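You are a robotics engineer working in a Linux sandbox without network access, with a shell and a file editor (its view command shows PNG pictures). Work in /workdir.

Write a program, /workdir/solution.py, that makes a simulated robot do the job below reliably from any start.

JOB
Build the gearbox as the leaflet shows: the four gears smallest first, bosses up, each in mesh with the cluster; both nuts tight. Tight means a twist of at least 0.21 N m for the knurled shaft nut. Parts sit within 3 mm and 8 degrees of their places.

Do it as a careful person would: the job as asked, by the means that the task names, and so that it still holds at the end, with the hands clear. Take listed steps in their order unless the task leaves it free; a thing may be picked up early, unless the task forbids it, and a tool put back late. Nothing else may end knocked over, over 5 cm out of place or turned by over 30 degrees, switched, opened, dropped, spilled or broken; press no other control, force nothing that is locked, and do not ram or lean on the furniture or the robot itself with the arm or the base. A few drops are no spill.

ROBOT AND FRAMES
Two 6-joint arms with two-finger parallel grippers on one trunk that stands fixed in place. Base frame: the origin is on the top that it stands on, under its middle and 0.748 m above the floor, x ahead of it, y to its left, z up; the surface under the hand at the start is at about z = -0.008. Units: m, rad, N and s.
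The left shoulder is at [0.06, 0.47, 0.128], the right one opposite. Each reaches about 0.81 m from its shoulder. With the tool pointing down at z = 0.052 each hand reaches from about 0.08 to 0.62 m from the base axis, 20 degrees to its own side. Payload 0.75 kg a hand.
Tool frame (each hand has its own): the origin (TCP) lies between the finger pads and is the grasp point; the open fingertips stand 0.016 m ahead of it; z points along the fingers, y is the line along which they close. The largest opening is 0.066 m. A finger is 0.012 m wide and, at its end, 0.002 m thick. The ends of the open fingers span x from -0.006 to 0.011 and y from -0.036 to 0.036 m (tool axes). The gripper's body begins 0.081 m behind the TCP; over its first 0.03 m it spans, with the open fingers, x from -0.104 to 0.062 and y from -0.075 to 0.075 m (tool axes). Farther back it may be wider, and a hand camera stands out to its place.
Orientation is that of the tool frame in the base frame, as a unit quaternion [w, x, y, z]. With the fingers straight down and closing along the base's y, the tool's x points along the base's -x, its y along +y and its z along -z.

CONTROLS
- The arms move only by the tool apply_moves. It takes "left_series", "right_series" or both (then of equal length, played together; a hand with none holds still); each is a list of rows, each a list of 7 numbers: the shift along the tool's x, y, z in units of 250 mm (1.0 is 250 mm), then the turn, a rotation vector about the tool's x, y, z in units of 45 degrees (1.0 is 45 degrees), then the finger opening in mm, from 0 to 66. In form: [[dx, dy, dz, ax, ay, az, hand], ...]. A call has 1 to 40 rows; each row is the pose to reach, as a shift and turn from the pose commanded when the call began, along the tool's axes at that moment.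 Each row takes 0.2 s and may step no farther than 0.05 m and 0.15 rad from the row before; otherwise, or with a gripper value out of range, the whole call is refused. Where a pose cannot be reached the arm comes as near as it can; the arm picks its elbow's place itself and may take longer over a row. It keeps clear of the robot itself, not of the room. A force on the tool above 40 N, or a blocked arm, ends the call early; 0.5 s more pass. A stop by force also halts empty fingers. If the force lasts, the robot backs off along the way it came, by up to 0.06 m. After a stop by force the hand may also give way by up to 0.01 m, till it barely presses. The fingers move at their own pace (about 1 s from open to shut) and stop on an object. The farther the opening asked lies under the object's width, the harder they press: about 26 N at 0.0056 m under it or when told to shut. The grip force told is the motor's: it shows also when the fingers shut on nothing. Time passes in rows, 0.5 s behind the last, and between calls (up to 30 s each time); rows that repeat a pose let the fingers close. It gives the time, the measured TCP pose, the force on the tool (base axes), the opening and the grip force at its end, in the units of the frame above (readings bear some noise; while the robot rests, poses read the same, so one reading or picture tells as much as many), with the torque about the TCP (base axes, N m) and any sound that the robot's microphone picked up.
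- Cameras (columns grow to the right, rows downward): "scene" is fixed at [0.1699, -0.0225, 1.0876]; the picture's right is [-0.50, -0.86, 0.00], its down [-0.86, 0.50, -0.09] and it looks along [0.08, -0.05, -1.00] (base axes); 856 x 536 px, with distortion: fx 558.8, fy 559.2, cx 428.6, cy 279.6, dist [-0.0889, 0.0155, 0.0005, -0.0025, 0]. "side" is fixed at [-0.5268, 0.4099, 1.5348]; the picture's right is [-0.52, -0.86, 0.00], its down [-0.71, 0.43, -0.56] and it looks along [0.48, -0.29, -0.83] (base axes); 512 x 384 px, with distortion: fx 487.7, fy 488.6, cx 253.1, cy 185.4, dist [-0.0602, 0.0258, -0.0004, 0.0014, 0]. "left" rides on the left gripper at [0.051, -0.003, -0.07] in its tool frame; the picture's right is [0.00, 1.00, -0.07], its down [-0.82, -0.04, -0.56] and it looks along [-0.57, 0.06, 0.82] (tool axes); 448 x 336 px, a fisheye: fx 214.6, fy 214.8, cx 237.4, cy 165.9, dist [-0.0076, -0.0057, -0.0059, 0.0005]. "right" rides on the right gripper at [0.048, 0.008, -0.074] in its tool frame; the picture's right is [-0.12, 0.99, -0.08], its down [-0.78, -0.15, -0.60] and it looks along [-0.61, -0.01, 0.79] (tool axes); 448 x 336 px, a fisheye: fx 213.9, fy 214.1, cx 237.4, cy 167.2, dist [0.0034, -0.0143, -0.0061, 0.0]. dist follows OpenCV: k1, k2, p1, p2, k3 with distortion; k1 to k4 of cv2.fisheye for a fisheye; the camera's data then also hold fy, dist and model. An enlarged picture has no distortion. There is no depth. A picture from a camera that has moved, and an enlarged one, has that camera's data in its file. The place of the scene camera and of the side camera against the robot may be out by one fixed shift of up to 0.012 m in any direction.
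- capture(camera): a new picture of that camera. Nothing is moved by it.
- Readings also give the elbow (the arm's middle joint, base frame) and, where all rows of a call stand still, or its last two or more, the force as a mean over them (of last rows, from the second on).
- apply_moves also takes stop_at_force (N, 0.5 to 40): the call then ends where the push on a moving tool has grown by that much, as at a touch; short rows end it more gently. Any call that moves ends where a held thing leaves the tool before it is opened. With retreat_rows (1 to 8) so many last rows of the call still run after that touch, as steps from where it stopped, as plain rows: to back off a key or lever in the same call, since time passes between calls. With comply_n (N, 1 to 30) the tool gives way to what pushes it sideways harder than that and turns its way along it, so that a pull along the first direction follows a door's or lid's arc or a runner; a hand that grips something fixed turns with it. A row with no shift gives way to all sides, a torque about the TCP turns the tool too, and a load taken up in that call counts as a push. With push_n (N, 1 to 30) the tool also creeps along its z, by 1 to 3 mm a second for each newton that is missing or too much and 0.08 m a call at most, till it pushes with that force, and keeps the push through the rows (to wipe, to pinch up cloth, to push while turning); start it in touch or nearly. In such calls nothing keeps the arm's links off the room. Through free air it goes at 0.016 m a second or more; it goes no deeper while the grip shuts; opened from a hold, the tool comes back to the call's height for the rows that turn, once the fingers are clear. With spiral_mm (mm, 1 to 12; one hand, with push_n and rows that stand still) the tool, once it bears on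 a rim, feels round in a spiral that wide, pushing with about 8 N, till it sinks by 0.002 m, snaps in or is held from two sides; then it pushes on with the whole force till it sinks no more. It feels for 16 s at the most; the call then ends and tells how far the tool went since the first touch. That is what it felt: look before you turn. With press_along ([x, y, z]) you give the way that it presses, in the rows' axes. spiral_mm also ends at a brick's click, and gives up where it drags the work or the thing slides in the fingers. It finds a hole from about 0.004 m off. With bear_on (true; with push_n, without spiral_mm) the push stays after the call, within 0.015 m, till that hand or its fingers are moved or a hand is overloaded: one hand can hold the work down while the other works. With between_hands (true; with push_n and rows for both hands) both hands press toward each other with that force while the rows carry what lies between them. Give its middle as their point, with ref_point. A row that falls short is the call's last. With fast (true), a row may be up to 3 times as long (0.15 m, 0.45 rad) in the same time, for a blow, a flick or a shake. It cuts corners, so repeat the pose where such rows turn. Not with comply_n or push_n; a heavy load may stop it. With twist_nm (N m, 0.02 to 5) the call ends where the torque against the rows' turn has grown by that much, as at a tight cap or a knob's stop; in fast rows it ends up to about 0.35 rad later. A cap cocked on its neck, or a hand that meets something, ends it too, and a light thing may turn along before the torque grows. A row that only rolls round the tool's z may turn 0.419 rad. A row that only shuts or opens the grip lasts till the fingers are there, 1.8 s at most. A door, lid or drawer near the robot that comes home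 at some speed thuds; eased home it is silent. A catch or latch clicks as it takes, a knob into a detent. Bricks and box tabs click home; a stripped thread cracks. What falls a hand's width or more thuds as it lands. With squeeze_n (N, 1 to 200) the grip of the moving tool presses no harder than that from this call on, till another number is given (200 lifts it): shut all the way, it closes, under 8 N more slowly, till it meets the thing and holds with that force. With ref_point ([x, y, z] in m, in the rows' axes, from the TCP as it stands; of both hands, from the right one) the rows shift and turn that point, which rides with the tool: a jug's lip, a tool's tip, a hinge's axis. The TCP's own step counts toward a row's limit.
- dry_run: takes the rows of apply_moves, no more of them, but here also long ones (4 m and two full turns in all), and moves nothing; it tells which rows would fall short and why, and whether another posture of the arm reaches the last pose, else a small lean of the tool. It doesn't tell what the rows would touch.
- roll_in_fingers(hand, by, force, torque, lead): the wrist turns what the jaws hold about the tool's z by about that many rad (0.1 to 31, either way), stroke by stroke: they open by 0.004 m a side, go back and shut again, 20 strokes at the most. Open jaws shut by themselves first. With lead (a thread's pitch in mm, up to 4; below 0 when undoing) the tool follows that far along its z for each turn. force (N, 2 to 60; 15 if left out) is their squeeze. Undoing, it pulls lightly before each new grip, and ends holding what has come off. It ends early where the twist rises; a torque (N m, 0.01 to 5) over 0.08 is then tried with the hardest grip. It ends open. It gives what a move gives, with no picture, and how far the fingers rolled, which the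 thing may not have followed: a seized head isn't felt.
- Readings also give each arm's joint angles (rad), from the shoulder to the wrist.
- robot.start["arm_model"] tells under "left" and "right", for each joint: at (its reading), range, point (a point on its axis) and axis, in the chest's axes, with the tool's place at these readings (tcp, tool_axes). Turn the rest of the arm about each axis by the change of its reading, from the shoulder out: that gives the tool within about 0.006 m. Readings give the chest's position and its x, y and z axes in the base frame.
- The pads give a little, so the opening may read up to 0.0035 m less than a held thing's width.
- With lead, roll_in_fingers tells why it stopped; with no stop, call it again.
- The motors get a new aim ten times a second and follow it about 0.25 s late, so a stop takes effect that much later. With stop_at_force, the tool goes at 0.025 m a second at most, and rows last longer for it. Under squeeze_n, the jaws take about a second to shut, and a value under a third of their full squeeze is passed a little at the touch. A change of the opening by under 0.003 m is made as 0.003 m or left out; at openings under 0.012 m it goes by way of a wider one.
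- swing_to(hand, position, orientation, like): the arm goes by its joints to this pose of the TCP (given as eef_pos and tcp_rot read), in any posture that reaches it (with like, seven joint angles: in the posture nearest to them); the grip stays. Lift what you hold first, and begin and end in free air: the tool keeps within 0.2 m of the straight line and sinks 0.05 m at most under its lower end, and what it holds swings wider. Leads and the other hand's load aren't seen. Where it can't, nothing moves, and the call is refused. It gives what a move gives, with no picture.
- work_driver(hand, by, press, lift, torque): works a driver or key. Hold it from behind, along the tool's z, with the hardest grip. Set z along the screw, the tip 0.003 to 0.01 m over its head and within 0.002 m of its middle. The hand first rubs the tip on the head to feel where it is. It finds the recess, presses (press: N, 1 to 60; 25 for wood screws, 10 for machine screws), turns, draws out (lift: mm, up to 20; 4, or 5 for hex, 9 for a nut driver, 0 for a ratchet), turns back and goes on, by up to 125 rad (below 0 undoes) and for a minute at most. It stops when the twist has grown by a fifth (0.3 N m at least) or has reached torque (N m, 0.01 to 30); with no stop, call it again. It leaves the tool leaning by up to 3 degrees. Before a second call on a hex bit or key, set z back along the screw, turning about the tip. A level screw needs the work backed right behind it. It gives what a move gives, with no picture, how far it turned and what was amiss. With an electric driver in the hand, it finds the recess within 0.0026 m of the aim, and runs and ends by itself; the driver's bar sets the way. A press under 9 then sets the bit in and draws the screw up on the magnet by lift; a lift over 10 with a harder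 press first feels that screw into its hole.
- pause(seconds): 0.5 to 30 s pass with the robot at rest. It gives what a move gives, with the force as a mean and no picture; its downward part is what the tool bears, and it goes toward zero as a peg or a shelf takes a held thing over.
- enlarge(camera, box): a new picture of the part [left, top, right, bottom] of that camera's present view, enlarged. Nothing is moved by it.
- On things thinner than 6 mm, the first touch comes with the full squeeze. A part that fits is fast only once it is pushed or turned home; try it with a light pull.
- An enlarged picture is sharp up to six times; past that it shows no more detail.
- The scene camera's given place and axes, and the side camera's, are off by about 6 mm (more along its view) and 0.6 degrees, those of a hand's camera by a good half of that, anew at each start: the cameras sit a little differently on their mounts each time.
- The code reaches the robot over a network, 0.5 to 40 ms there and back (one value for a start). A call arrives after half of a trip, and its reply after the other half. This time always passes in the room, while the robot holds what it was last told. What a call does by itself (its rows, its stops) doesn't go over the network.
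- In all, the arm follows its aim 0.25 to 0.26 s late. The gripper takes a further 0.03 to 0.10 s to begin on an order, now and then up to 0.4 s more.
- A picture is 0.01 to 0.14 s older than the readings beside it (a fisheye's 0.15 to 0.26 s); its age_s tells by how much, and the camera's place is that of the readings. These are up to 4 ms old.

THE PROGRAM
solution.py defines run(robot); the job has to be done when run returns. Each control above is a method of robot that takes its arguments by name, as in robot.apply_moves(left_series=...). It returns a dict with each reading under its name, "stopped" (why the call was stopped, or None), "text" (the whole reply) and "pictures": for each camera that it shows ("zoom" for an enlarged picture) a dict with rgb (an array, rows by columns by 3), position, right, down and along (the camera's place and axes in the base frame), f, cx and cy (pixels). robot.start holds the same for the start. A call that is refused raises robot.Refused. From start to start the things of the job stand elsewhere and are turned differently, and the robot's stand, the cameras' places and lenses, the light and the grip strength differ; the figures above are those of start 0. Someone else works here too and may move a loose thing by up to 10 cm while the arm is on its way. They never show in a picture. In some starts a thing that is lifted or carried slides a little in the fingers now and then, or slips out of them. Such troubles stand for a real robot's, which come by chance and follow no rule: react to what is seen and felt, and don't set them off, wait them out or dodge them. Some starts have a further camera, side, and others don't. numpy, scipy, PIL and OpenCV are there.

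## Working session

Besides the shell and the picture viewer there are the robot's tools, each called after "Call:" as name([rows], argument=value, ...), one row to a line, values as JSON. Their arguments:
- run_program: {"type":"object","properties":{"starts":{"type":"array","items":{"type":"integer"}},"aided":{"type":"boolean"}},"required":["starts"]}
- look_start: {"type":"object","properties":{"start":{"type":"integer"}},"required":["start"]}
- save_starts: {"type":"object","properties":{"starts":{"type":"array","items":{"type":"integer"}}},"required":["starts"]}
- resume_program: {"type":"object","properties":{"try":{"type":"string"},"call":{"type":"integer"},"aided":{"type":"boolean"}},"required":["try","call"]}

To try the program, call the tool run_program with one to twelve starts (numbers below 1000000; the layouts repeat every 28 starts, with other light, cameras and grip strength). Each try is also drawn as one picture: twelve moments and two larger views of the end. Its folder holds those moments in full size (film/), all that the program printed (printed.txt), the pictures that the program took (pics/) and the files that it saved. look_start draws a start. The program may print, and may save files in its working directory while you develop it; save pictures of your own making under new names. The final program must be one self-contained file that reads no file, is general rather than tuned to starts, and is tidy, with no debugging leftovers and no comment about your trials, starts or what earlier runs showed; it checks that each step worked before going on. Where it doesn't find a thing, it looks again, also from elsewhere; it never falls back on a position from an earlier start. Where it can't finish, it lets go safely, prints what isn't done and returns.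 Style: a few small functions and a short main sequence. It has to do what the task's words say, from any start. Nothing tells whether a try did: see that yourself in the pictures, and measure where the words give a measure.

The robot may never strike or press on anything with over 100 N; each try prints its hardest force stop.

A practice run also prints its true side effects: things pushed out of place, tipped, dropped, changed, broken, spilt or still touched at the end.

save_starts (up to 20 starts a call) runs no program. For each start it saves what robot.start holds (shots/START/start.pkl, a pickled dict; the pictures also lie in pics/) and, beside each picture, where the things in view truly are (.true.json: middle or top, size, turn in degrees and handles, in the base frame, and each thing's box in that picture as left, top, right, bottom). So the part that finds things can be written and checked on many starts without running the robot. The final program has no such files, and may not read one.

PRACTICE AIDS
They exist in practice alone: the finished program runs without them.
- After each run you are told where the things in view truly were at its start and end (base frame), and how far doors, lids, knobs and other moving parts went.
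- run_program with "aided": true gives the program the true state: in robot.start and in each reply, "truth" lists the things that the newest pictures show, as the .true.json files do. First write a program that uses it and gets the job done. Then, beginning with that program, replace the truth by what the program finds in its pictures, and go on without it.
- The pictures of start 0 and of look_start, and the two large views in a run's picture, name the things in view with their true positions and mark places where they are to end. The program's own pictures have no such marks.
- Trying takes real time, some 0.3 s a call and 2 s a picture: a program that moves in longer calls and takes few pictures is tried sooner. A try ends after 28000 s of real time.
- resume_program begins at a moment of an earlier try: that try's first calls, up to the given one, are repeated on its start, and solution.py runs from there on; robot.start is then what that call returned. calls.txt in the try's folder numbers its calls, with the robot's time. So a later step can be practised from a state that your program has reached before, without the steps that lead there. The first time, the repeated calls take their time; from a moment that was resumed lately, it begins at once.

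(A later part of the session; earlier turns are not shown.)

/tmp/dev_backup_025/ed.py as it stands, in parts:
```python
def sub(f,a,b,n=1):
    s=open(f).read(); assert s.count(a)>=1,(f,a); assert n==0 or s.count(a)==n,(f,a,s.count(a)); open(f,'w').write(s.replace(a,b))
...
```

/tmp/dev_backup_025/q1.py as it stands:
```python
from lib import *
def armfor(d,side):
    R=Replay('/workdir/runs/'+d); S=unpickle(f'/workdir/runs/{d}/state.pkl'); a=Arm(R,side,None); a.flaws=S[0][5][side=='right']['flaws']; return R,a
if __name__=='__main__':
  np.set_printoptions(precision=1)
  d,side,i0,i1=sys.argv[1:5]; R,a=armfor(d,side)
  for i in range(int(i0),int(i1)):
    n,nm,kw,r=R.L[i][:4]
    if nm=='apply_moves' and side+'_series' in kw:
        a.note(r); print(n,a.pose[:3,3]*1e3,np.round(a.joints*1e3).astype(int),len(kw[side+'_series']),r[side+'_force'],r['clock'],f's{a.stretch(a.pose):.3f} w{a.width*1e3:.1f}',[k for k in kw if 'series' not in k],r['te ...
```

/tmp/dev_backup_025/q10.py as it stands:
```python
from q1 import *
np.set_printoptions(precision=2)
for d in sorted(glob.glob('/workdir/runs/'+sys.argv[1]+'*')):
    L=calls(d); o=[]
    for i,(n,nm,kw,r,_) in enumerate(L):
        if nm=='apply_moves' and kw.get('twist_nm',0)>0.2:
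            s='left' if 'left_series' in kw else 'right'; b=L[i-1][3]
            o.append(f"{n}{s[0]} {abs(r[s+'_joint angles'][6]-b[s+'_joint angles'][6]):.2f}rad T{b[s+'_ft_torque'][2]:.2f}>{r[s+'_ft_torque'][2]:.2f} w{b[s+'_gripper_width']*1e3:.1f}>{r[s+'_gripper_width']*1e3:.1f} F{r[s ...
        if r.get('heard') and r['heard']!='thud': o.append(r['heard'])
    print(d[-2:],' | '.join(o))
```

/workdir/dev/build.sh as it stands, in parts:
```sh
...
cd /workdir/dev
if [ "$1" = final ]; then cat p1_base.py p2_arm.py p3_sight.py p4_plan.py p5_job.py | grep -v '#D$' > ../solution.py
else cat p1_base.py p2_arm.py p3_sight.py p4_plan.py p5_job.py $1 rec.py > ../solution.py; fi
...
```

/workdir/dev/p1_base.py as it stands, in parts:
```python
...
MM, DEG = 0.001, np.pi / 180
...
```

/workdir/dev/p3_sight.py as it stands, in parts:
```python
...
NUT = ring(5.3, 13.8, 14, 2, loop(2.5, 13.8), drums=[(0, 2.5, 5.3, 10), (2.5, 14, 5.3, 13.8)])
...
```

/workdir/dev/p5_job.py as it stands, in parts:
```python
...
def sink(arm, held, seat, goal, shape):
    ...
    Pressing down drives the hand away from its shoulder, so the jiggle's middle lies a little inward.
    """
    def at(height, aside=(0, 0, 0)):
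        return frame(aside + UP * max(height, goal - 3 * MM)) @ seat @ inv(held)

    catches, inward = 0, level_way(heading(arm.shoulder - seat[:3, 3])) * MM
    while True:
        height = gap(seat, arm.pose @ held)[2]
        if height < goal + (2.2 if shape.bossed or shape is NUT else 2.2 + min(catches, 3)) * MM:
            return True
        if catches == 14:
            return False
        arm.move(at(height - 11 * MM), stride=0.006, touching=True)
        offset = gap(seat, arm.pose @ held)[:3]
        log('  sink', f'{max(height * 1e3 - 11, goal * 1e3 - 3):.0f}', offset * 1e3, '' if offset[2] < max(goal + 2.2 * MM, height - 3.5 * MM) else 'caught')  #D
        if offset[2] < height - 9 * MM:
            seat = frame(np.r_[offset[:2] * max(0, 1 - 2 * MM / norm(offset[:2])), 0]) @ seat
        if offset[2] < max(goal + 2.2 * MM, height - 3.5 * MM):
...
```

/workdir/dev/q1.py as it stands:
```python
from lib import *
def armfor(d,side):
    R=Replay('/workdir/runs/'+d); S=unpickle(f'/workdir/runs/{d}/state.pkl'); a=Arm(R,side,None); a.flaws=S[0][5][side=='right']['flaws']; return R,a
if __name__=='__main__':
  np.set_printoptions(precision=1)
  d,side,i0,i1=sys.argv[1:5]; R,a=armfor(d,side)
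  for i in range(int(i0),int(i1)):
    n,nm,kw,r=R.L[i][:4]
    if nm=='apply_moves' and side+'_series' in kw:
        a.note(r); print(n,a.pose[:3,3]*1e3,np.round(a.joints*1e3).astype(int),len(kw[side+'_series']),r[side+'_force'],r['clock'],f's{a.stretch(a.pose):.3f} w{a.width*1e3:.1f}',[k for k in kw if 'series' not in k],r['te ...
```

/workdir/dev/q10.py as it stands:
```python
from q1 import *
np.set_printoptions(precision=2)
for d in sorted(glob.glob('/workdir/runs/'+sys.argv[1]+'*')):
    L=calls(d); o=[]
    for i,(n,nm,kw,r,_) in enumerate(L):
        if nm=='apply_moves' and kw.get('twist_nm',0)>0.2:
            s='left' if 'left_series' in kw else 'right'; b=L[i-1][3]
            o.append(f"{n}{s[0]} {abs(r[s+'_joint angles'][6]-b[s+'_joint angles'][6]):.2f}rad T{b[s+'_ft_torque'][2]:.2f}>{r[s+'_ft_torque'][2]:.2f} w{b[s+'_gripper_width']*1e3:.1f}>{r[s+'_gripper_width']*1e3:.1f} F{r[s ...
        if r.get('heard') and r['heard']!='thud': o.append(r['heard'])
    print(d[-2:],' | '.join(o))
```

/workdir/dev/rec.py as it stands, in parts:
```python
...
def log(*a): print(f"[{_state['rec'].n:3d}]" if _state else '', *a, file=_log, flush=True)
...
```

Call:
run_program(starts=[80,81,82,84,89,92,105,119])

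```text
start 80: the program ran to its end; ended at 1155 s after 1350 calls; force stops 0; side effects: none; picture: runs/043_start80/film.png
truly, at the start (base frame, m): bronze washer middle [0.239, 0.279, 0.034], turned -90.0 degrees; spacer collar middle [0.335, -0.197, 0.005], turned -87.0 degrees; black shim middle [0.239, 0.231, 0.034], turned -90.0 degrees; stepped gear cluster middle [0.137, 0.156, 0.04], turned -151.0 degrees; smallest gear middle [0.34, -0.317, 0.007], turned -5.0 degrees; small gear middle [0.397, -0.445, 0.007], turned -112.0 degrees; large gear middle [0.144, -0.273, 0.007], turned 124.0 degrees; largest gear middle [0.45, 0.276, 0.007], turned 50.0 degrees; bearing bridge middle [0.304, 0.153, 0.004], turned 90.0 degrees; knurled shaft nut middle [0.158, -0.378, 0.005], turned -125.0 degrees; knurled shaft nut middle [0.098, -0.054, 0.005], turned 72.0 degrees; leaflet middle [0.48, -0.011, 0.128], turned -86.0 degrees; throttle slide middle [0.364, 0.406, 0.038], turned -65.0 degrees; knurled tower cap middle [0.3, 0.389, 0.014], turned -106.0 degrees; red choke plunger middle [0.362, 0.456, 0.034], turned -90.0 degrees; white plug middle [0.524, -0.766, 0.005], turned -90.0 degrees
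truly, at the end (base frame, m): bronze washer middle [0.256, -0.036, 0.021], turned -95.0 degrees; spacer collar middle [0.256, -0.094, 0.026], turned 8.0 degrees; black shim middle [0.256, -0.094, 0.103], turned -94.0 degrees; stepped gear cluster middle [0.256, -0.036, 0.063], turned -145.0 degrees; smallest gear middle [0.257, -0.094, 0.042], turned 32.0 degrees; small gear middle [0.257, -0.094, 0.059], turned -54.0 degrees; large gear middle [0.256, -0.094, 0.076], turned 120.0 degrees; largest gear middle [0.257, -0.094, 0.093], turned -5.0 degrees; bearing bridge middle [0.257, -0.065, 0.11], turned 90.0 degrees; knurled shaft nut middle [0.256, -0.037, 0.123], turned -170.0 degrees; knurled shaft nut middle [0.256, -0.094, 0.122], turned 87.0 degrees; slide spring middle [0.323, 0.601, 0.012], turned -70.0 degrees; float chamber lid middle [0.304, 0.89, 0.006], turned -90.0 degrees; orange air filter middle [0.197, 0.467, 0.022], turned -32.0 degrees; brass main jet middle [0.362, 0.556, 0.029], turned -90.0 degrees; silver pilot jet middle [0.362, 0.506, 0.031], turned -90.0 degrees
The gearbox is built.

start 81: the program ran to its end; ended at 1070 s after 821 calls; force stops 0; side effects: none; picture: runs/043_start81/film.png
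truly, at the start (base frame, m): bronze washer middle [0.262, 0.319, 0.028], turned -90.0 degrees; spacer collar middle [0.127, -0.24, 0.0], turned 17.0 degrees; black shim middle [0.262, 0.273, 0.028], turned -90.0 degrees; stepped gear cluster middle [0.088, 0.192, 0.033], turned 53.0 degrees; smallest gear middle [0.322, -0.422, 0.002], turned 130.0 degrees; small gear middle [0.111, -0.075, 0.002], turned 67.0 degrees; large gear middle [0.368, -0.216, 0.002], turned 15.0 degrees; largest gear middle [0.372, 0.313, 0.002], turned 29.0 degrees; bearing bridge middle [0.405, 0.077, -0.001], turned -105.0 degrees; knurled shaft nut middle [0.125, 0.033, 0.0], turned 18.0 degrees; knurled shaft nut middle [0.205, -0.196, 0.0], turned 90.0 degrees; leaflet middle [0.566, -0.049, 0.132], turned -91.0 degrees; knurled tower cap middle [0.311, 0.395, 0.009], turned -138.0 degrees; throttle slide middle [0.389, 0.445, 0.033], turned -65.0 degrees
truly, at the end (base frame, m): bronze washer middle [0.276, 0.003, 0.015], turned -78.0 degrees; spacer collar middle [0.275, -0.053, 0.02], turned 7.0 degrees; black shim middle [0.275, -0.052, 0.094], turned -99.0 degrees; stepped gear cluster middle [0.276, 0.004, 0.056], turned 73.0 degrees; smallest gear middle [0.275, -0.052, 0.035], turned 178.0 degrees; small gear middle [0.276, -0.052, 0.052], turned 28.0 degrees; large gear middle [0.275, -0.052, 0.068], turned 40.0 degrees; largest gear middle [0.276, -0.052, 0.085], turned -30.0 degrees; bearing bridge middle [0.276, -0.024, 0.101], turned 89.0 degrees; knurled shaft nut middle [0.275, -0.052, 0.113], turned -31.0 degrees; knurled shaft nut middle [0.276, 0.004, 0.114], turned 30.0 degrees; orange air filter middle [0.271, 0.593, 0.017], turned -58.0 degrees; brass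 main jet middle [0.389, 0.596, 0.024], turned -90.0 degrees; slide spring middle [0.329, 0.547, 0.007], turned -103.0 degrees; red fibre gasket middle [0.281, 1.021, 0.02], turned -90.0 degrees; silver pilot jet middle [0.389, 0.545, 0.026], turned -90.0 degrees
The gearbox is built.

start 82: the program ran to its end; ended at 1160 s after 913 calls; force stops 0; side effects: none; picture: runs/043_start82/film.png
truly, at the start (base frame, m): bronze washer middle [0.265, 0.33, 0.036], turned -89.0 degrees; spacer collar middle [0.099, -0.055, 0.007], turned 8.0 degrees; black shim middle [0.266, 0.282, 0.036], turned -89.0 degrees; stepped gear cluster middle [0.237, 0.151, 0.041], turned 76.0 degrees; smallest gear middle [0.195, -0.389, 0.009], turned -122.0 degrees; small gear middle [0.371, -0.266, 0.009], turned -107.0 degrees; large gear middle [0.362, 0.267, 0.009], turned -35.0 degrees; largest gear middle [0.225, -0.202, 0.009], turned 26.0 degrees; bearing bridge middle [0.401, 0.14, 0.006], turned 75.0 degrees; knurled shaft nut middle [0.194, -0.001, 0.007], turned 2.0 degrees; knurled shaft nut middle [0.37, -0.119, 0.007], turned 165.0 degrees; throttle slide middle [0.389, 0.46, 0.039], turned -64.0 degrees; red choke plunger middle [0.386, 0.509, 0.035], turned -89.0 degrees; knurled tower cap middle [0.264, 0.428, 0.015], turned -142.0 degrees; silver pilot jet middle [0.385, 0.558, 0.032], turned -89.0 degrees; leaflet middle [0.57, -0.084, 0.134], turned -88.0 degrees
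truly, at the end (base frame, m): bronze washer middle [0.287, 0.015, 0.022], turned -92.0 degrees; spacer collar middle [0.288, -0.042, 0.028], turned -29.0 degrees; black shim middle [0.289, -0.042, 0.104], turned -54.0 degrees; stepped gear cluster middle [0.287, 0.015, 0.065], turned 76.0 degrees; smallest gear middle [0.288, -0.042, 0.043], turned -85.0 degrees; small gear middle [0.288, -0.042, 0.06], turned -77.0 degrees; large gear middle [0.288, -0.042, 0.077], turned -80.0 degrees; largest gear middle [0.288, -0.042, 0.094], turned 30.0 degrees; bearing bridge middle [0.288, -0.013, 0.111], turned 91.0 degrees; knurled shaft nut middle [0.288, -0.042, 0.123], turned 121.0 degrees; knurled shaft nut middle [0.287, 0.015, 0.123], turned -82.0 degrees; orange air filter middle [0.222, 0.506, 0.023], turned -139.0 degrees; slide spring middle [0.306, 0.545, 0.013], turned -68.0 degrees; brass main jet middle [0.384, 0.608, 0.03], turned -89.0 degrees; float chamber lid middle [0.322, 0.942, 0.007], turned -89.0 degrees; silver pilot jet middle [0.385, 0.558, 0.032], turned -89.0 degrees
The gearbox is built.

start 84: the program ran to its end; ended at 1049 s after 602 calls; force stops 0; side effects: none; picture: runs/043_start84/film.png
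truly, at the start (base frame, m): bronze washer middle [0.262, 0.228, 0.029], turned -91.0 degrees; spacer collar middle [0.297, -0.458, -0.001], turned 79.0 degrees; black shim middle [0.265, 0.179, 0.029], turned -86.0 degrees; stepped gear cluster middle [0.183, 0.179, 0.034], turned -127.0 degrees; smallest gear middle [0.349, 0.215, 0.001], turned 64.0 degrees; small gear middle [0.4, -0.454, 0.001], turned -138.0 degrees; large gear middle [0.425, -0.304, 0.001], turned -61.0 degrees; largest gear middle [0.149, -0.16, 0.001], turned 20.0 degrees; bearing bridge middle [0.405, -0.007, -0.002], turned -89.0 degrees; knurled shaft nut middle [0.423, 0.08, -0.001], turned -26.0 degrees; knurled shaft nut middle [0.319, 0.033, -0.001], turned 31.0 degrees; knurled tower cap middle [0.314, 0.318, 0.007], turned -137.0 degrees; throttle slide middle [0.379, 0.366, 0.029], turned -61.0 degrees; red choke plunger middle [0.375, 0.412, 0.025], turned -86.0 degrees; orange air filter middle [0.239, 0.424, 0.014], turned -49.0 degrees; silver pilot jet middle [0.372, 0.46, 0.022], turned -86.0 degrees
truly, at the end (base frame, m): bronze washer middle [0.296, -0.085, 0.015], turned -73.0 degrees; spacer collar middle [0.3, -0.145, 0.021], turned 128.0 degrees; black shim middle [0.3, -0.145, 0.1], turned -118.0 degrees; stepped gear cluster middle [0.297, -0.085, 0.059], turned -124.0 degrees; smallest gear middle [0.301, -0.144, 0.036], turned 5.0 degrees; small gear middle [0.3, -0.144, 0.054], turned -87.0 degrees; large gear middle [0.301, -0.144, 0.072], turned -26.0 degrees; largest gear middle [0.301, -0.145, 0.09], turned 2.0 degrees; bearing bridge middle [0.299, -0.115, 0.108], turned -87.0 degrees; knurled shaft nut middle [0.3, -0.145, 0.12], turned -133.0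 degrees; knurled shaft nut middle [0.297, -0.085, 0.121], turned -28.0 degrees; red fibre gasket middle [0.232, 0.928, 0.019], turned -86.0 degrees; float chamber lid middle [0.293, 0.842, -0.001], turned -86.0 degrees; blue fuel union middle [0.356, 0.869, -0.002], turned 124.0 degrees; slide spring middle [0.32, 0.525, 0.004], turned -105.0 degrees; brass main jet middle [0.369, 0.507, 0.02], turned -86.0 degrees
The gearbox is built.

start 89: the program ran to its end; ended at 1049 s after 608 calls; force stops 0; side effects: none; picture: runs/043_start89/film.png
truly, at the start (base frame, m): bronze washer middle [0.307, 0.325, 0.036], turned -95.0 degrees; spacer collar middle [0.418, -0.064, 0.007], turned 95.0 degrees; black shim middle [0.302, 0.278, 0.036], turned -95.0 degrees; stepped gear cluster middle [0.191, 0.149, 0.041], turned -177.0 degrees; smallest gear middle [0.167, -0.114, 0.009], turned 170.0 degrees; small gear middle [0.355, -0.197, 0.009], turned -163.0 degrees; large gear middle [0.463, 0.335, 0.009], turned -130.0 degrees; largest gear middle [0.291, -0.364, 0.009], turned 100.0 degrees; bearing bridge middle [0.416, 0.13, 0.006], turned 6.0 degrees; knurled shaft nut middle [0.19, -0.305, 0.007], turned -174.0 degrees; knurled shaft nut middle [0.405, -0.437, 0.007], turned 90.0 degrees; leaflet middle [0.598, -0.027, 0.125], turned -97.0 degrees; knurled tower cap middle [0.368, 0.39, 0.015], turned -96.0 degrees; throttle slide middle [0.445, 0.444, 0.037], turned -70.0 degrees; orange air filter middle [0.281, 0.504, 0.022], turned -140.0 degrees; red choke plunger middle [0.448, 0.49, 0.033], turned -95.0 degrees
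truly, at the end (base frame, m): bronze washer middle [0.291, 0.01, 0.022], turned -90.0 degrees; spacer collar middle [0.286, -0.047, 0.027], turned 108.0 degrees; black shim middle [0.287, -0.047, 0.103], turned -91.0 degrees; stepped gear cluster middle [0.292, 0.01, 0.064], turned -166.0 degrees; smallest gear middle [0.286, -0.047, 0.043], turned 163.0 degrees; small gear middle [0.287, -0.047, 0.06], turned -142.0 degrees; large gear middle [0.286, -0.047, 0.076], turned 168.0 degrees; largest gear middle [0.286, -0.047, 0.093], turned 143.0 degrees; bearing bridge middle [0.289, -0.018, 0.11], turned -96.0 degrees; knurled shaft nut middle [0.286, -0.047, 0.123], turned 96.0 degrees; knurled shaft nut middle [0.292, 0.01, 0.123], turned 70.0 degrees; orange air filter middle [0.281, 0.504, 0.022], turned -140.0 degrees; slide spring middle [0.43, 0.626, 0.013], turned -45.0 degrees
The gearbox is built.

start 92: the program ran to its end; ended at 1425 s after 1073 calls; force stops 0; side effects: none; picture: runs/043_start92/film.png
truly, at the start (base frame, m): bronze washer middle [0.242, 0.262, 0.033], turned -90.0 degrees; spacer collar middle [0.383, -0.407, 0.003], turned 26.0 degrees; black shim middle [0.241, 0.214, 0.033], turned -90.0 degrees; stepped gear cluster middle [0.132, 0.035, 0.038], turned -115.0 degrees; smallest gear middle [0.244, -0.466, 0.005], turned 131.0 degrees; small gear middle [0.417, 0.212, 0.005], turned -88.0 degrees; large gear middle [0.366, -0.256, 0.005], turned -87.0 degrees; largest gear middle [0.248, -0.28, 0.005], turned -48.0 degrees; bearing bridge middle [0.17, 0.363, 0.002], turned 33.0 degrees; knurled shaft nut middle [0.098, -0.223, 0.003], turned 153.0 degrees; knurled shaft nut middle [0.132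, -0.098, 0.003], turned -143.0 degrees; leaflet middle [0.57, -0.149, 0.125], turned -85.0 degrees; knurled tower cap middle [0.319, 0.344, 0.011], turned -34.0 degrees; throttle slide middle [0.368, 0.391, 0.034], turned -65.0 degrees; red choke plunger middle [0.368, 0.438, 0.03], turned -90.0 degrees; silver pilot jet middle [0.368, 0.486, 0.027], turned -90.0 degrees
truly, at the end (base frame, m): bronze washer middle [0.255, -0.053, 0.019], turned -81.0 degrees; spacer collar middle [0.255, -0.111, 0.025], turned 78.0 degrees; black shim middle [0.254, -0.111, 0.102], turned -104.0 degrees; stepped gear cluster middle [0.255, -0.053, 0.062], turned -129.0 degrees; smallest gear middle [0.255, -0.111, 0.04], turned -173.0 degrees; small gear middle [0.255, -0.111, 0.057], turned -143.0 degrees; large gear middle [0.255, -0.111, 0.075], turned -61.0 degrees; largest gear middle [0.254, -0.111, 0.092], turned -33.0 degrees; bearing bridge middle [0.255, -0.082, 0.109], turned -90.0 degrees; knurled shaft nut middle [0.255, -0.053, 0.122], turned -167.0 degrees; knurled shaft nut middle [0.254, -0.111, 0.122], turned 160.0 degrees; orange air filter middle [0.222, 0.537, 0.019], turned -40.0 degrees; float chamber lid middle [0.315, 0.873, 0.004], turned -90.0 degrees; slide spring middle [0.274, 0.509, 0.009], turned -139.0 degrees; brass main jet middle [0.368, 0.534, 0.025], turned -90.0 degrees; blue fuel union middle [0.38, 0.896, 0.003], turned 120.0 degrees
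The gearbox is built.

start 105: the program ran to its end; ended at 1458 s after 1865 calls; force stops 0; side effects: none; picture: runs/043_start105/film.png
truly, at the start (base frame, m): bronze washer middle [0.281, 0.347, 0.03], turned -92.0 degrees; spacer collar middle [0.383, 0.026, 0.0], turned -90.0 degrees; black shim middle [0.279, 0.299, 0.03], turned -92.0 degrees; stepped gear cluster middle [0.175, 0.173, 0.035], turned 133.0 degrees; smallest gear middle [0.344, -0.182, 0.002], turned -115.0 degrees; small gear middle [0.349, 0.198, 0.002], turned -55.0 degrees; large gear middle [0.361, -0.409, 0.002], turned -74.0 degrees; largest gear middle [0.11, -0.149, 0.002], turned 118.0 degrees; bearing bridge middle [0.209, 0.449, -0.001], turned 174.0 degrees; knurled shaft nut middle [0.182, -0.441, 0.0], turned -65.0 degrees; knurled shaft nut middle [0.197, 0.397, 0.0], turned -163.0 degrees; throttle slide middle [0.412, 0.471, 0.031], turned -67.0 degrees; red choke plunger middle [0.413, 0.518, 0.027], turned -92.0 degrees; knurled tower cap middle [0.35, 0.533, 0.009], turned -115.0 degrees; orange air filter middle [0.257, 0.573, 0.016], turned -49.0 degrees; silver pilot jet middle [0.415, 0.566, 0.024], turned -92.0 degrees
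truly, at the end (base frame, m): bronze washer middle [0.283, 0.031, 0.016], turned -77.0 degrees; spacer collar middle [0.28, -0.026, 0.021], turned -53.0 degrees; black shim middle [0.28, -0.026, 0.098], turned -92.0 degrees; stepped gear cluster middle [0.283, 0.031, 0.059], turned 131.0 degrees; smallest gear middle [0.28, -0.026, 0.037], turned -125.0 degrees; small gear middle [0.28, -0.026, 0.054], turned 68.0 degrees; large gear middle [0.28, -0.026, 0.071], turned 18.0 degrees; largest gear middle [0.28, -0.026, 0.088], turned 102.0 degrees; bearing bridge middle [0.282, 0.003, 0.105], turned 87.0 degrees; knurled shaft nut middle [0.28, -0.026, 0.117], turned -121.0 degrees; knurled shaft nut middle [0.283, 0.031, 0.118], turned 80.0 degrees; orange air filter middle [0.257, 0.573, 0.016], turned -49.0 degrees; slide spring middle [0.332, 0.635, 0.007], turned -49.0 degrees; brass main jet middle [0.417, 0.614, 0.022], turned -92.0 degrees; knurled tower cap middle [0.35, 0.533, 0.009], turned -115.0 degrees; silver pilot jet middle [0.415, 0.566, 0.024], turned -92.0 degrees
The gearbox is built.

start 119: the program ran to its end; ended at 1402 s after 1333 calls; force stops 0; side effects: none; picture: runs/043_start119/film.png
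truly, at the start (base frame, m): bronze washer middle [0.219, 0.282, 0.032], turned -90.0 degrees; spacer collar middle [0.122, 0.145, 0.003], turned -32.0 degrees; black shim middle [0.219, 0.234, 0.032], turned -90.0 degrees; stepped gear cluster middle [0.212, 0.146, 0.037], turned -97.0 degrees; smallest gear middle [0.297, 0.263, 0.005], turned -59.0 degrees; small gear middle [0.382, -0.429, 0.005], turned 86.0 degrees; large gear middle [0.2, -0.264, 0.005], turned -47.0 degrees; largest gear middle [0.334, -0.218, 0.005], turned 20.0 degrees; bearing bridge middle [0.312, 0.111, 0.002], turned -31.0 degrees; knurled shaft nut middle [0.172, -0.413, 0.003], turned 166.0 degrees; knurled shaft nut middle [0.359, -0.069, 0.003], turned -56.0 degrees; throttle slide middle [0.345, 0.409, 0.035], turned -65.0 degrees; knurled tower cap middle [0.292, 0.359, 0.012], turned -134.0 degrees; red choke plunger middle [0.344, 0.458, 0.031], turned -90.0 degrees; leaflet middle [0.521, 0.046, 0.128], turned -87.0 degrees; silver pilot jet middle [0.344, 0.508, 0.028], turned -90.0 degrees
truly, at the end (base frame, m): bronze washer middle [0.234, -0.033, 0.019], turned -82.0 degrees; spacer collar middle [0.234, -0.091, 0.024], turned -40.0 degrees; black shim middle [0.234, -0.09, 0.1], turned -92.0 degrees; stepped gear cluster middle [0.234, -0.033, 0.061], turned -70.0 degrees; smallest gear middle [0.235, -0.091, 0.039], turned -93.0 degrees; small gear middle [0.234, -0.09, 0.056], turned 155.0 degrees; large gear middle [0.234, -0.09, 0.073], turned -32.0 degrees; largest gear middle [0.235, -0.091, 0.09], turned 45.0 degrees; bearing bridge middle [0.235, -0.063, 0.107], turned -90.0 degrees; knurled shaft nut middle [0.234, -0.091, 0.12], turned -45.0 degrees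; knurled shaft nut middle [0.234, -0.034, 0.12], turned 103.0 degrees; slide spring middle [0.318, 0.598, 0.01], turned -38.0 degrees; orange air filter middle [0.25, 0.507, 0.02], turned -109.0 degrees; brass main jet middle [0.344, 0.558, 0.026], turned -90.0 degrees; silver pilot jet middle [0.344, 0.508, 0.028], turned -90.0 degrees; leaflet middle [0.51, 0.771, 0.128], turned -104.0 degrees
The gearbox is built.
```

```bash
cd /workdir/dev; python q34.py 043 | cut -c1-700 | tail -40; python q10.py 043 | tail -8 | cut -c1-260; grep -h " hub " ../runs/043*/log.txt | awk '{printf "%s ", $NF}'; ls ../runs/043_start80/film; cat > q41.py <<'E'
# the last look at the nuts in each try
import cv2,glob,numpy as np,sys,os,re
ims=[]
for d in sorted(glob.glob(f'/workdir/runs/{sys.argv[1]}_*')):
    f=max(glob.glob(d+'/pics/*_zoom.png'),key=lambda f:int(os.path.basename(f).split('_')[0]))
    im=cv2.resize(cv2.imread(f),(400,400)); cv2.putText(im,d.split('start')[-1],(8,28),0,1,(0,0,255),2); ims.append(im)
while len(ims)%4: ims.append(ims[0]*0)
cv2.imwrite('/tmp/a.png',np.vstack([np.hstack(ims[i:i+4]) for i in range(0,len(ims),4)]))
E
python q41.py 043
```

```text
232 gear R0 |d3 0.4/6 seat0.0
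267 gear R0 |d5 0.7/7 c6 c6 c5 c6 seat0.6
311 gear R0 |d6 0.8/7 c5 c5 c4 seat-0.2
353 shim L0 relay
367 shim R0 |d3 0.1/6 seat-2.2
398 brid R10 |d2 1.2/8 c9 seat-0.8
427 nut L0 relay
444 nut R0 |d0 0.6/6 seat6.9 T seat-0.6
522 nut R0  |d2 0.5/5 seat7.5 T seat0.6
##### 043_start89
84 wash L10 |d1 0.5/8 c80 c79 seat-2.5
122 coll R10 |d0 0.6/8 seat-2.3
151 clus L10 |d5 0.6/8 c91 c91 seat-0.7
199 gear R0 |d0 0.8/8 c6 seat-1.1
232 gear R0 |d1 1.1/6 seat0.0
263 gear L10 |d5 0.4/6 seat0.3
305 gear R0 |d1 0.8/8 c4 c3 c3 c3 seat-0.8
340 shim L10 |d2 0.8/9 seat-0.8
368 brid L10 |d0 0.6/6 seat-0.9
404 nut R0 |d1 0.5/4 seat8.6 T seat-0.0
511 nut R0  |d2 1.0/2 seat9.5 T seat0.7
##### 043_start92
258 wash L10 |d2 0.4/7 c92 seat-0.9
294 coll R10 |d0 1.1/8 seat-1.0
337 clus R0 |d5 0.6/-0 SB:'it does not go on i
369 clus R0 |d0 1.1/8 c92 c92 c92 seat0.6
416 gear R10 SB:left tool
455 gear R10 SB:left tool
494 gear R10 |d0 0.3/8 seat0.0
523 gear L0 relay
537 gear R10 |d0 0.9/8 c7 c6 c7 c7 seat0.0
573 gear R0 |d1 0.5/7 seat0.0
601 gear R0 |d3 0.2/7 c5 c4 c4 c5 c4 c4 seat0.0
647 shim L0 relay
661 shim R0 |d2 0.6/7 seat-1.9
761 brid L-30 relay
776 brid R10 |d2 0.4/6 c9 seat0.7
812 nut R0 |d3 0.4/1 c12 c12 c12 c12 c12 c12 c12 c12 c12 c12 c12 c12 c11 c11 SB:'it catches on its s
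867 nut R0 |d2 0.2/2 c12 c12 c11 c11 c11 c11 c11 c11 c11 c11 seat9.6 T seat-0.4
974 nut R0  |d3 1.2/2 seat10.7 T seat0.6
05 1587r 1.00rad T0.01>0.05 w25.2>25.2 F33 NO | 1637r 0.36rad T0.01>-0.04 w25.0>25.0 F33 stop | 1638r 0.02rad T-0.04>-0.04 w25.0>25.0 F33 stop | 1855l 0.15rad T0.08>0.03 w24.4>24.4 F33 stop | 1856l 0.01rad T0.03>0.04 w24.4>24.2 F33 stop
19 1218r 0.65rad T0.02>-0.08 w25.2>23.8 F33 stop | 1219r 0.01rad T-0.08>-0.09 w23.8>23.8 F33 stop | 1323r 0.43rad T0.02>0.00 w25.5>23.8 F33 stop | 1324r 0.02rad T0.00>-0.16 w23.8>23.8 F33 stop
80 1047r 0.05rad T0.07>-0.11 w25.3>25.3 F32 stop | 1048r 0.01rad T-0.11>0.00 w25.3>25.0 F32 stop | 1340r 0.42rad T0.03>0.02 w25.5>23.8 F32 stop | 1341r 0.02rad T0.02>-0.12 w23.8>23.8 F32 stop
81 680r 0.35rad T-0.07>-0.04 w24.1>23.1 F33 stop | 681r 0.03rad T-0.04>-0.12 w23.1>23.1 F33 stop | 756l 0.99rad T-0.01>0.05 w23.0>23.0 F34 NO | 810l 0.11rad T0.07>0.00 w23.1>23.1 F33 stop | 811l 0.02rad T0.00>-0.08 w23.1>23.1 F33 stop
82 795r 0.11rad T0.02>-0.04 w24.8>24.8 F29 stop | 796r 0.02rad T-0.04>-0.08 w24.8>24.8 F29 stop | 903l 0.60rad T0.03>-0.04 w25.5>23.8 F29 stop | 904l 0.02rad T-0.04>-0.06 w23.8>23.8 F29 stop
84 514r 0.34rad T-0.01>-0.15 w26.5>25.0 F23 stop | 515r 0.02rad T-0.15>-0.18 w25.0>25.0 F23 stop | 592r 0.19rad T0.09>0.04 w25.2>25.5 F23 stop | 593r 0.01rad T0.04>0.02 w25.5>25.2 F23 stop
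89 490r 0.99rad T0.00>0.00 w25.3>24.6 F23 NO | 503r 0.49rad T0.02>0.00 w25.5>23.9 F23 stop | 504r 0.01rad T0.00>-0.01 w23.9>23.9 F23 stop | 597l 0.22rad T0.01>0.03 w23.9>23.9 F23 stop | 598l 0.02rad T0.03>-0.10 w23.9>23.9 F23 stop
92 966r 0.04rad T-0.04>-0.13 w24.2>24.2 F33 stop | 967r 0.02rad T-0.13>-0.15 w24.2>24.2 F33 stop | 1063r 0.29rad T-0.04>-0.06 w25.3>24.2 F33 stop | 1064r 0.03rad T-0.06>-0.13 w24.2>24.2 F32 stop
0.004 0.005 0.015 0.009 0.011 0.016 0.008 0.011 0.012 0.012 0.012 0.014 0.010 0.011 0.007 0.012 0.005 0.011 0.009 0.011 0.010 0.004 0.008 0.006 0.010 0.015 0.008 0.008 0.018 0.007 0.013 0.012 0.023 0.018 0.021 0.018 0.014 0.008 0.017 0.013 0.012 00_0s.png
01_38s.png
02_75s.png
03_144s.png
04_215s.png
05_311s.png
06_388s.png
07_532s.png
08_740s.png
09_912s.png
10_1068s.png
11_1155s.png
```

View /tmp/a.png

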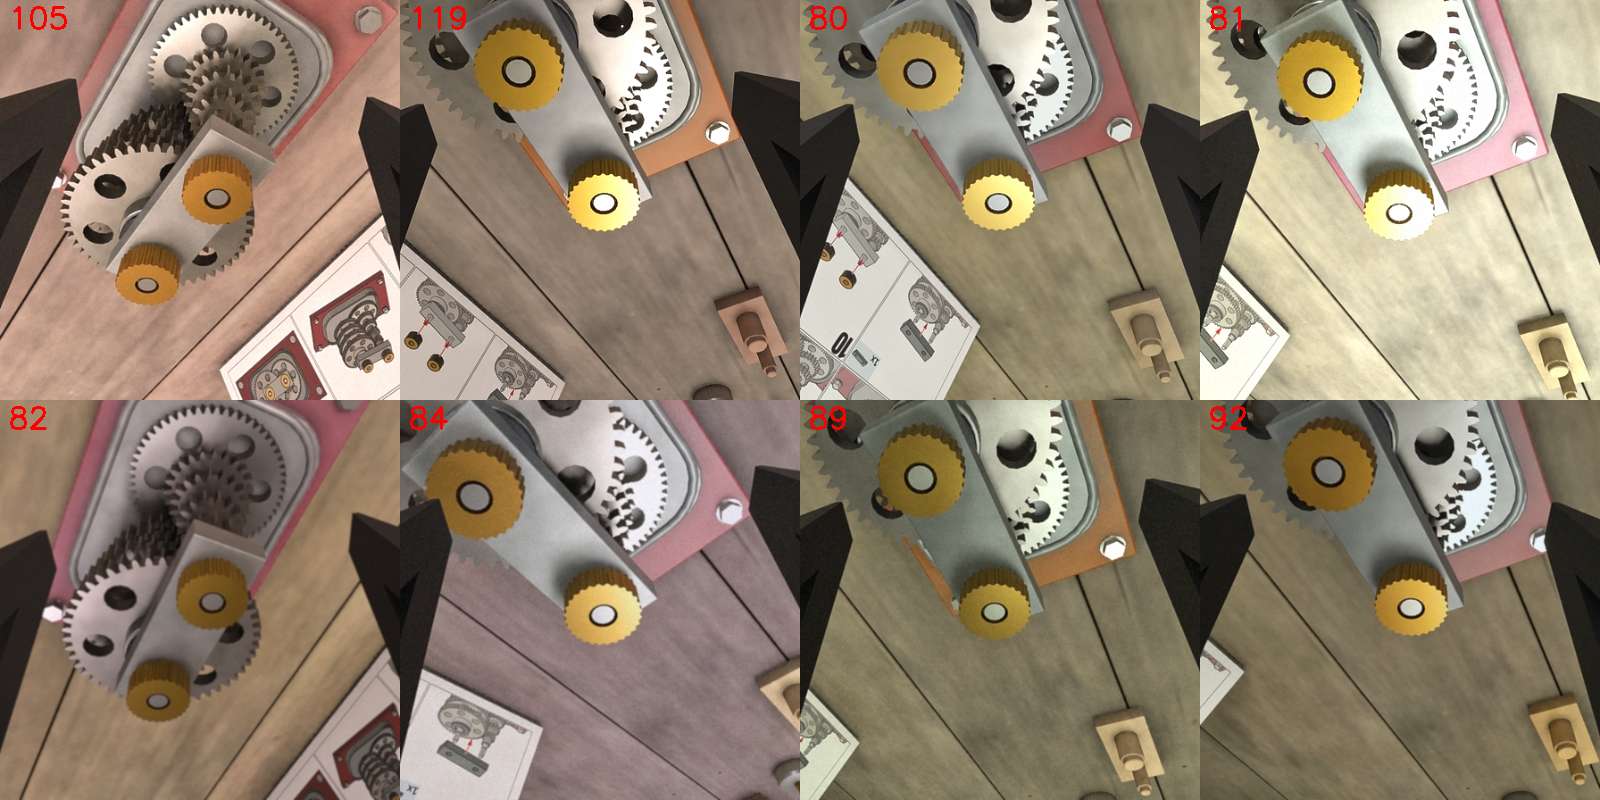

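```bash
cd /workdir/dev && python - <<'E'
import glob,re
for f in sorted(glob.glob('/workdir/runs/039*/log.txt')+glob.glob('/workdir/runs/04*/log.txt')):
    on=False;o=[]
    for l in open(f):
        if '=====' in l: on='nut' in l
        if not on: continue
        v=re.search(r'\] +(\w+) .*?\[(.*?)\]',l)
        if not v: continue
        k=v[1]; x=v[2].split()
        if k=='depth': o.append('\n     d%s,%s'%tuple(x))
        if k=='held': o.append('h%s'%x[2])
        if k=='enter': o.append('e%.1f'%(float(x[2])+13.1))
        if k in('sink','hop'): o.append(k[0]+x[2].rstrip('.'))
        if k=='seat' and float(x[2])>3: o.append('SEAT'+x[2])
        if k=='SETBACK': o.append('SB')
    s=' '.join(o)
    print(f.split('/')[3][-3:], ' |'.join(x[4:] for x in s.split('\n')[1:])[:520])
E
```

```text
107  d0.3,-0.8 h2.2 e10.6 SEAT9.3  | d-0.,-1.9 h0.6 e10.8 s11.1 h11.1 s11 SEAT10.7
t58  d0.6,-1.8 h0.8 e9.7 SEAT8.2  | d0.5,-1.1 h0.6 e11.3 s10.8 h10.9 s10.8 h10.8 s10.9 h11 s10.9 h11 s10.9 h11.1 s11 h10.9 s10.8 h10.8 s10.7 h10.7 s10.7 h10.6 s10.5 SEAT9.5
t59 
t62  d-0.9,-0.9 h0.9 e8.4 SEAT8.9  | d-2.,-2.9 h0.6 e8.2 SEAT8.
t65  d1.7,-1.5 h1.9 e12.8 s12.7 h8.4 SEAT7.1  | d0.4,-2.3 h-0.2 e8.4 SEAT8.3
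t66  d0.1,-1.9 h-0.1 e9.6 SEAT9.2  | d1.5,-0.6 h-0.4 e9.8 SEAT9.4
t83  d1.6,1. h1.3 e7.8 SEAT7.1  | d0.4,-1.1 h0.8 e9.5 SEAT7.9
t88  d-2.2,-1.9 h-0.9 e13.1 s13.2 h7.7 SEAT6.7  | d1.5,1.2 h-0.1 e7.4 SEAT7.3
t68  d-1.9,-2.5 h2.6 e9.3 SEAT7.9  | d0.4,-1.2 h1.5 e8.2 SEAT8.6
t69  d-0.9,-0.1 h-0.3 e9.1 SEAT7.7 SB  | d-6.1,-10.1 h0.7 e11.9 s12.1 h8 SEAT6.4
t70  d0.2,0.2 h0.5 e8.0 SEAT8.6  | d1.5,1. h-0.1 e9.0 SEAT9.2
t71  d0.1,0.7 h2.2 e10.2 SEAT8.9  | d0.2,0.4 h1.8 e10.9 s10.7 h11.2 s10.9 h13.8 s10.9 h11 s11 h13.5 s10.8 h10.7 SEAT9.5
t72  d0.7,0.7 h1.3 e10.4 SEAT9.1  | d-2.1,-0.3 h1.7 e13.2 s13 h10.1 SEAT10.7
t73  d1.1,-0.2 h3.1 e11.7 s11.4 h8.3 SEAT9.  | d-0.1,-4.3 h-0.2 e10.3 SEAT9.
t74  d0.,-0.8 h0.6 e10.4 SEAT9.5  | d-2.5,-4.5 h-0.4 e10.4 SEAT9.3
t78  d0.4,-2.9 h0.7 e9.8 SEAT8.4  | d0.4,-1.6 h0.3 e7.3 SEAT8.2
t69 
t74 
105  d0.2,0.5 h-0.4 e11.9 s12 h6.8 SEAT6.5  | d-0.1,-0.8 h-0.9 e7.5 SEAT7.6
119  d2.8,2.1 h1.2 e8.8 SEAT9.2  | d1.4,-2.3 h0.7 e10.6 SEAT10.
t80  d-1.4,-3.2 h-0.8 e9.9 SEAT8.4  | d0.8,-0.8 h2.5 e14.0 s14 h14 s13.9 h10.2 SEAT9.
t81  d-1.3,-4.5 h1.6 e9.9 SEAT9.3  | d-3.4,-1.9 h-0.1 e10.9 SEAT10.1
t82  d0.6,0.4 h0.4 e10.0 SEAT8.6  | d-0.3,-0.7 h1.2 e10.7 SEAT9.2
t84  d0.3,1.4 h2.6 e6.8 SEAT6.9  | d0.3,-2. h-1.1 e8.3 SEAT7.5
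t89  d0.2,1.4 h1.3 e9.0 SEAT8.6  | d-1.2,-1.3 h1.2 e10.7 SEAT9.5
t92  d0.1,-1.9 h0.6 e11.9 s12 h12 s12 h12 s11.9 h12.1 s11.8 h12 s11.8 h11.9 s11.8 h11.7 s11.5 h11.6 s11.5 h11.6 s11.5 h11.7 s11.6 h11.7 s11.5 h11.6 s11.5 h11.5 s11.3 h11.3 s11.2 h11.1 SB  | d1.2,-0. h0.8 e11.4 s11.5 h11.6 s11.6 h11.3 s11.2 h11.3 s11.2 h11.2 s11.1 h11.1 s11.1 h11 s11 h11 s11 h11 s11 h10.9 s10.9 h10.9 s10.8 SEAT9.6  | d-0.2,-2.9 h0.1 e10.6 SEAT10.7
```

```bash
cd /workdir/dev && python - <<'E'
from ed import *
sub('p5_job.py','''        if height < goal + (2.2 if shape.bossed or shape is NUT else 2.2 + min(catches, 3)) * MM:
''','''        leniency = 0 if shape.bossed else min(catches / 4, 1.8) if shape is NUT else min(catches, 3)
        if height < goal + (2.2 + leniency) * MM:
''')
E
./build.sh; grep -h SETBACK ../runs/043*/log.txt | cut -c1-90; python q34.py 043 | grep -E "(c[0-9]+ ){7}|####" | cut -c1-200
```

```text
1777 ../solution.py
[901] SETBACK 'it is not where it was seen') [array([ 348.8, -178.2,   63.1])]
[941] SETBACK 'the hand does not get there') [array([285.2, -20.1, 138.3])]
[1062] SETBACK 'stopped in row 5 (right hand): the held thing left the tool; the comman [a
[542] SETBACK 'it is not between the fingers') [array([208.8, 144.6,  83. ])]
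[567] SETBACK 'it is not where it was seen') [array([208.6, 146.2, 133.4])]
[643] SETBACK 'stopped in row 7 (left hand): the held thing left the tool; the command [ar
[799] SETBACK 'stopped in row 5 (right hand): the held thing left the tool; the comman [ar
[670] SETBACK 'it does not go on its shaft') [array([261.5, -39.3, 236. ])]
[363] SETBACK 'it does not go on its shaft') [array([254.5, -53.7, 231.5])]
[424] SETBACK 'stopped in row 5 (right hand): the held thing left the tool; the comman [ar
[464] SETBACK 'stopped in row 6 (right hand): the held thing left the tool; the comman [ar
[861] SETBACK 'it catches on its shaft') [array([ 253.4, -113.6,  143.2])]
##### 043_start105
990 gear L0 |d3 0.6/6 c8 c7 c7 c7 c7 c8 c7 c8 seat-1.2
##### 043_start119
##### 043_start80
##### 043_start81
##### 043_start82
444 gear R0 |d3 1.3/6 c64 c62 c5 c5 c5 c5 c5 c5 seat-1.0
##### 043_start84
##### 043_start89
##### 043_start92
812 nut R0 |d3 0.4/1 c12 c12 c12 c12 c12 c12 c12 c12 c12 c12 c12 c12 c11 c11 SB:'it catches on its s
867 nut R0 |d2 0.2/2 c12 c12 c11 c11 c11 c11 c11 c11 c11 c11 seat9.6 T seat-0.4
```

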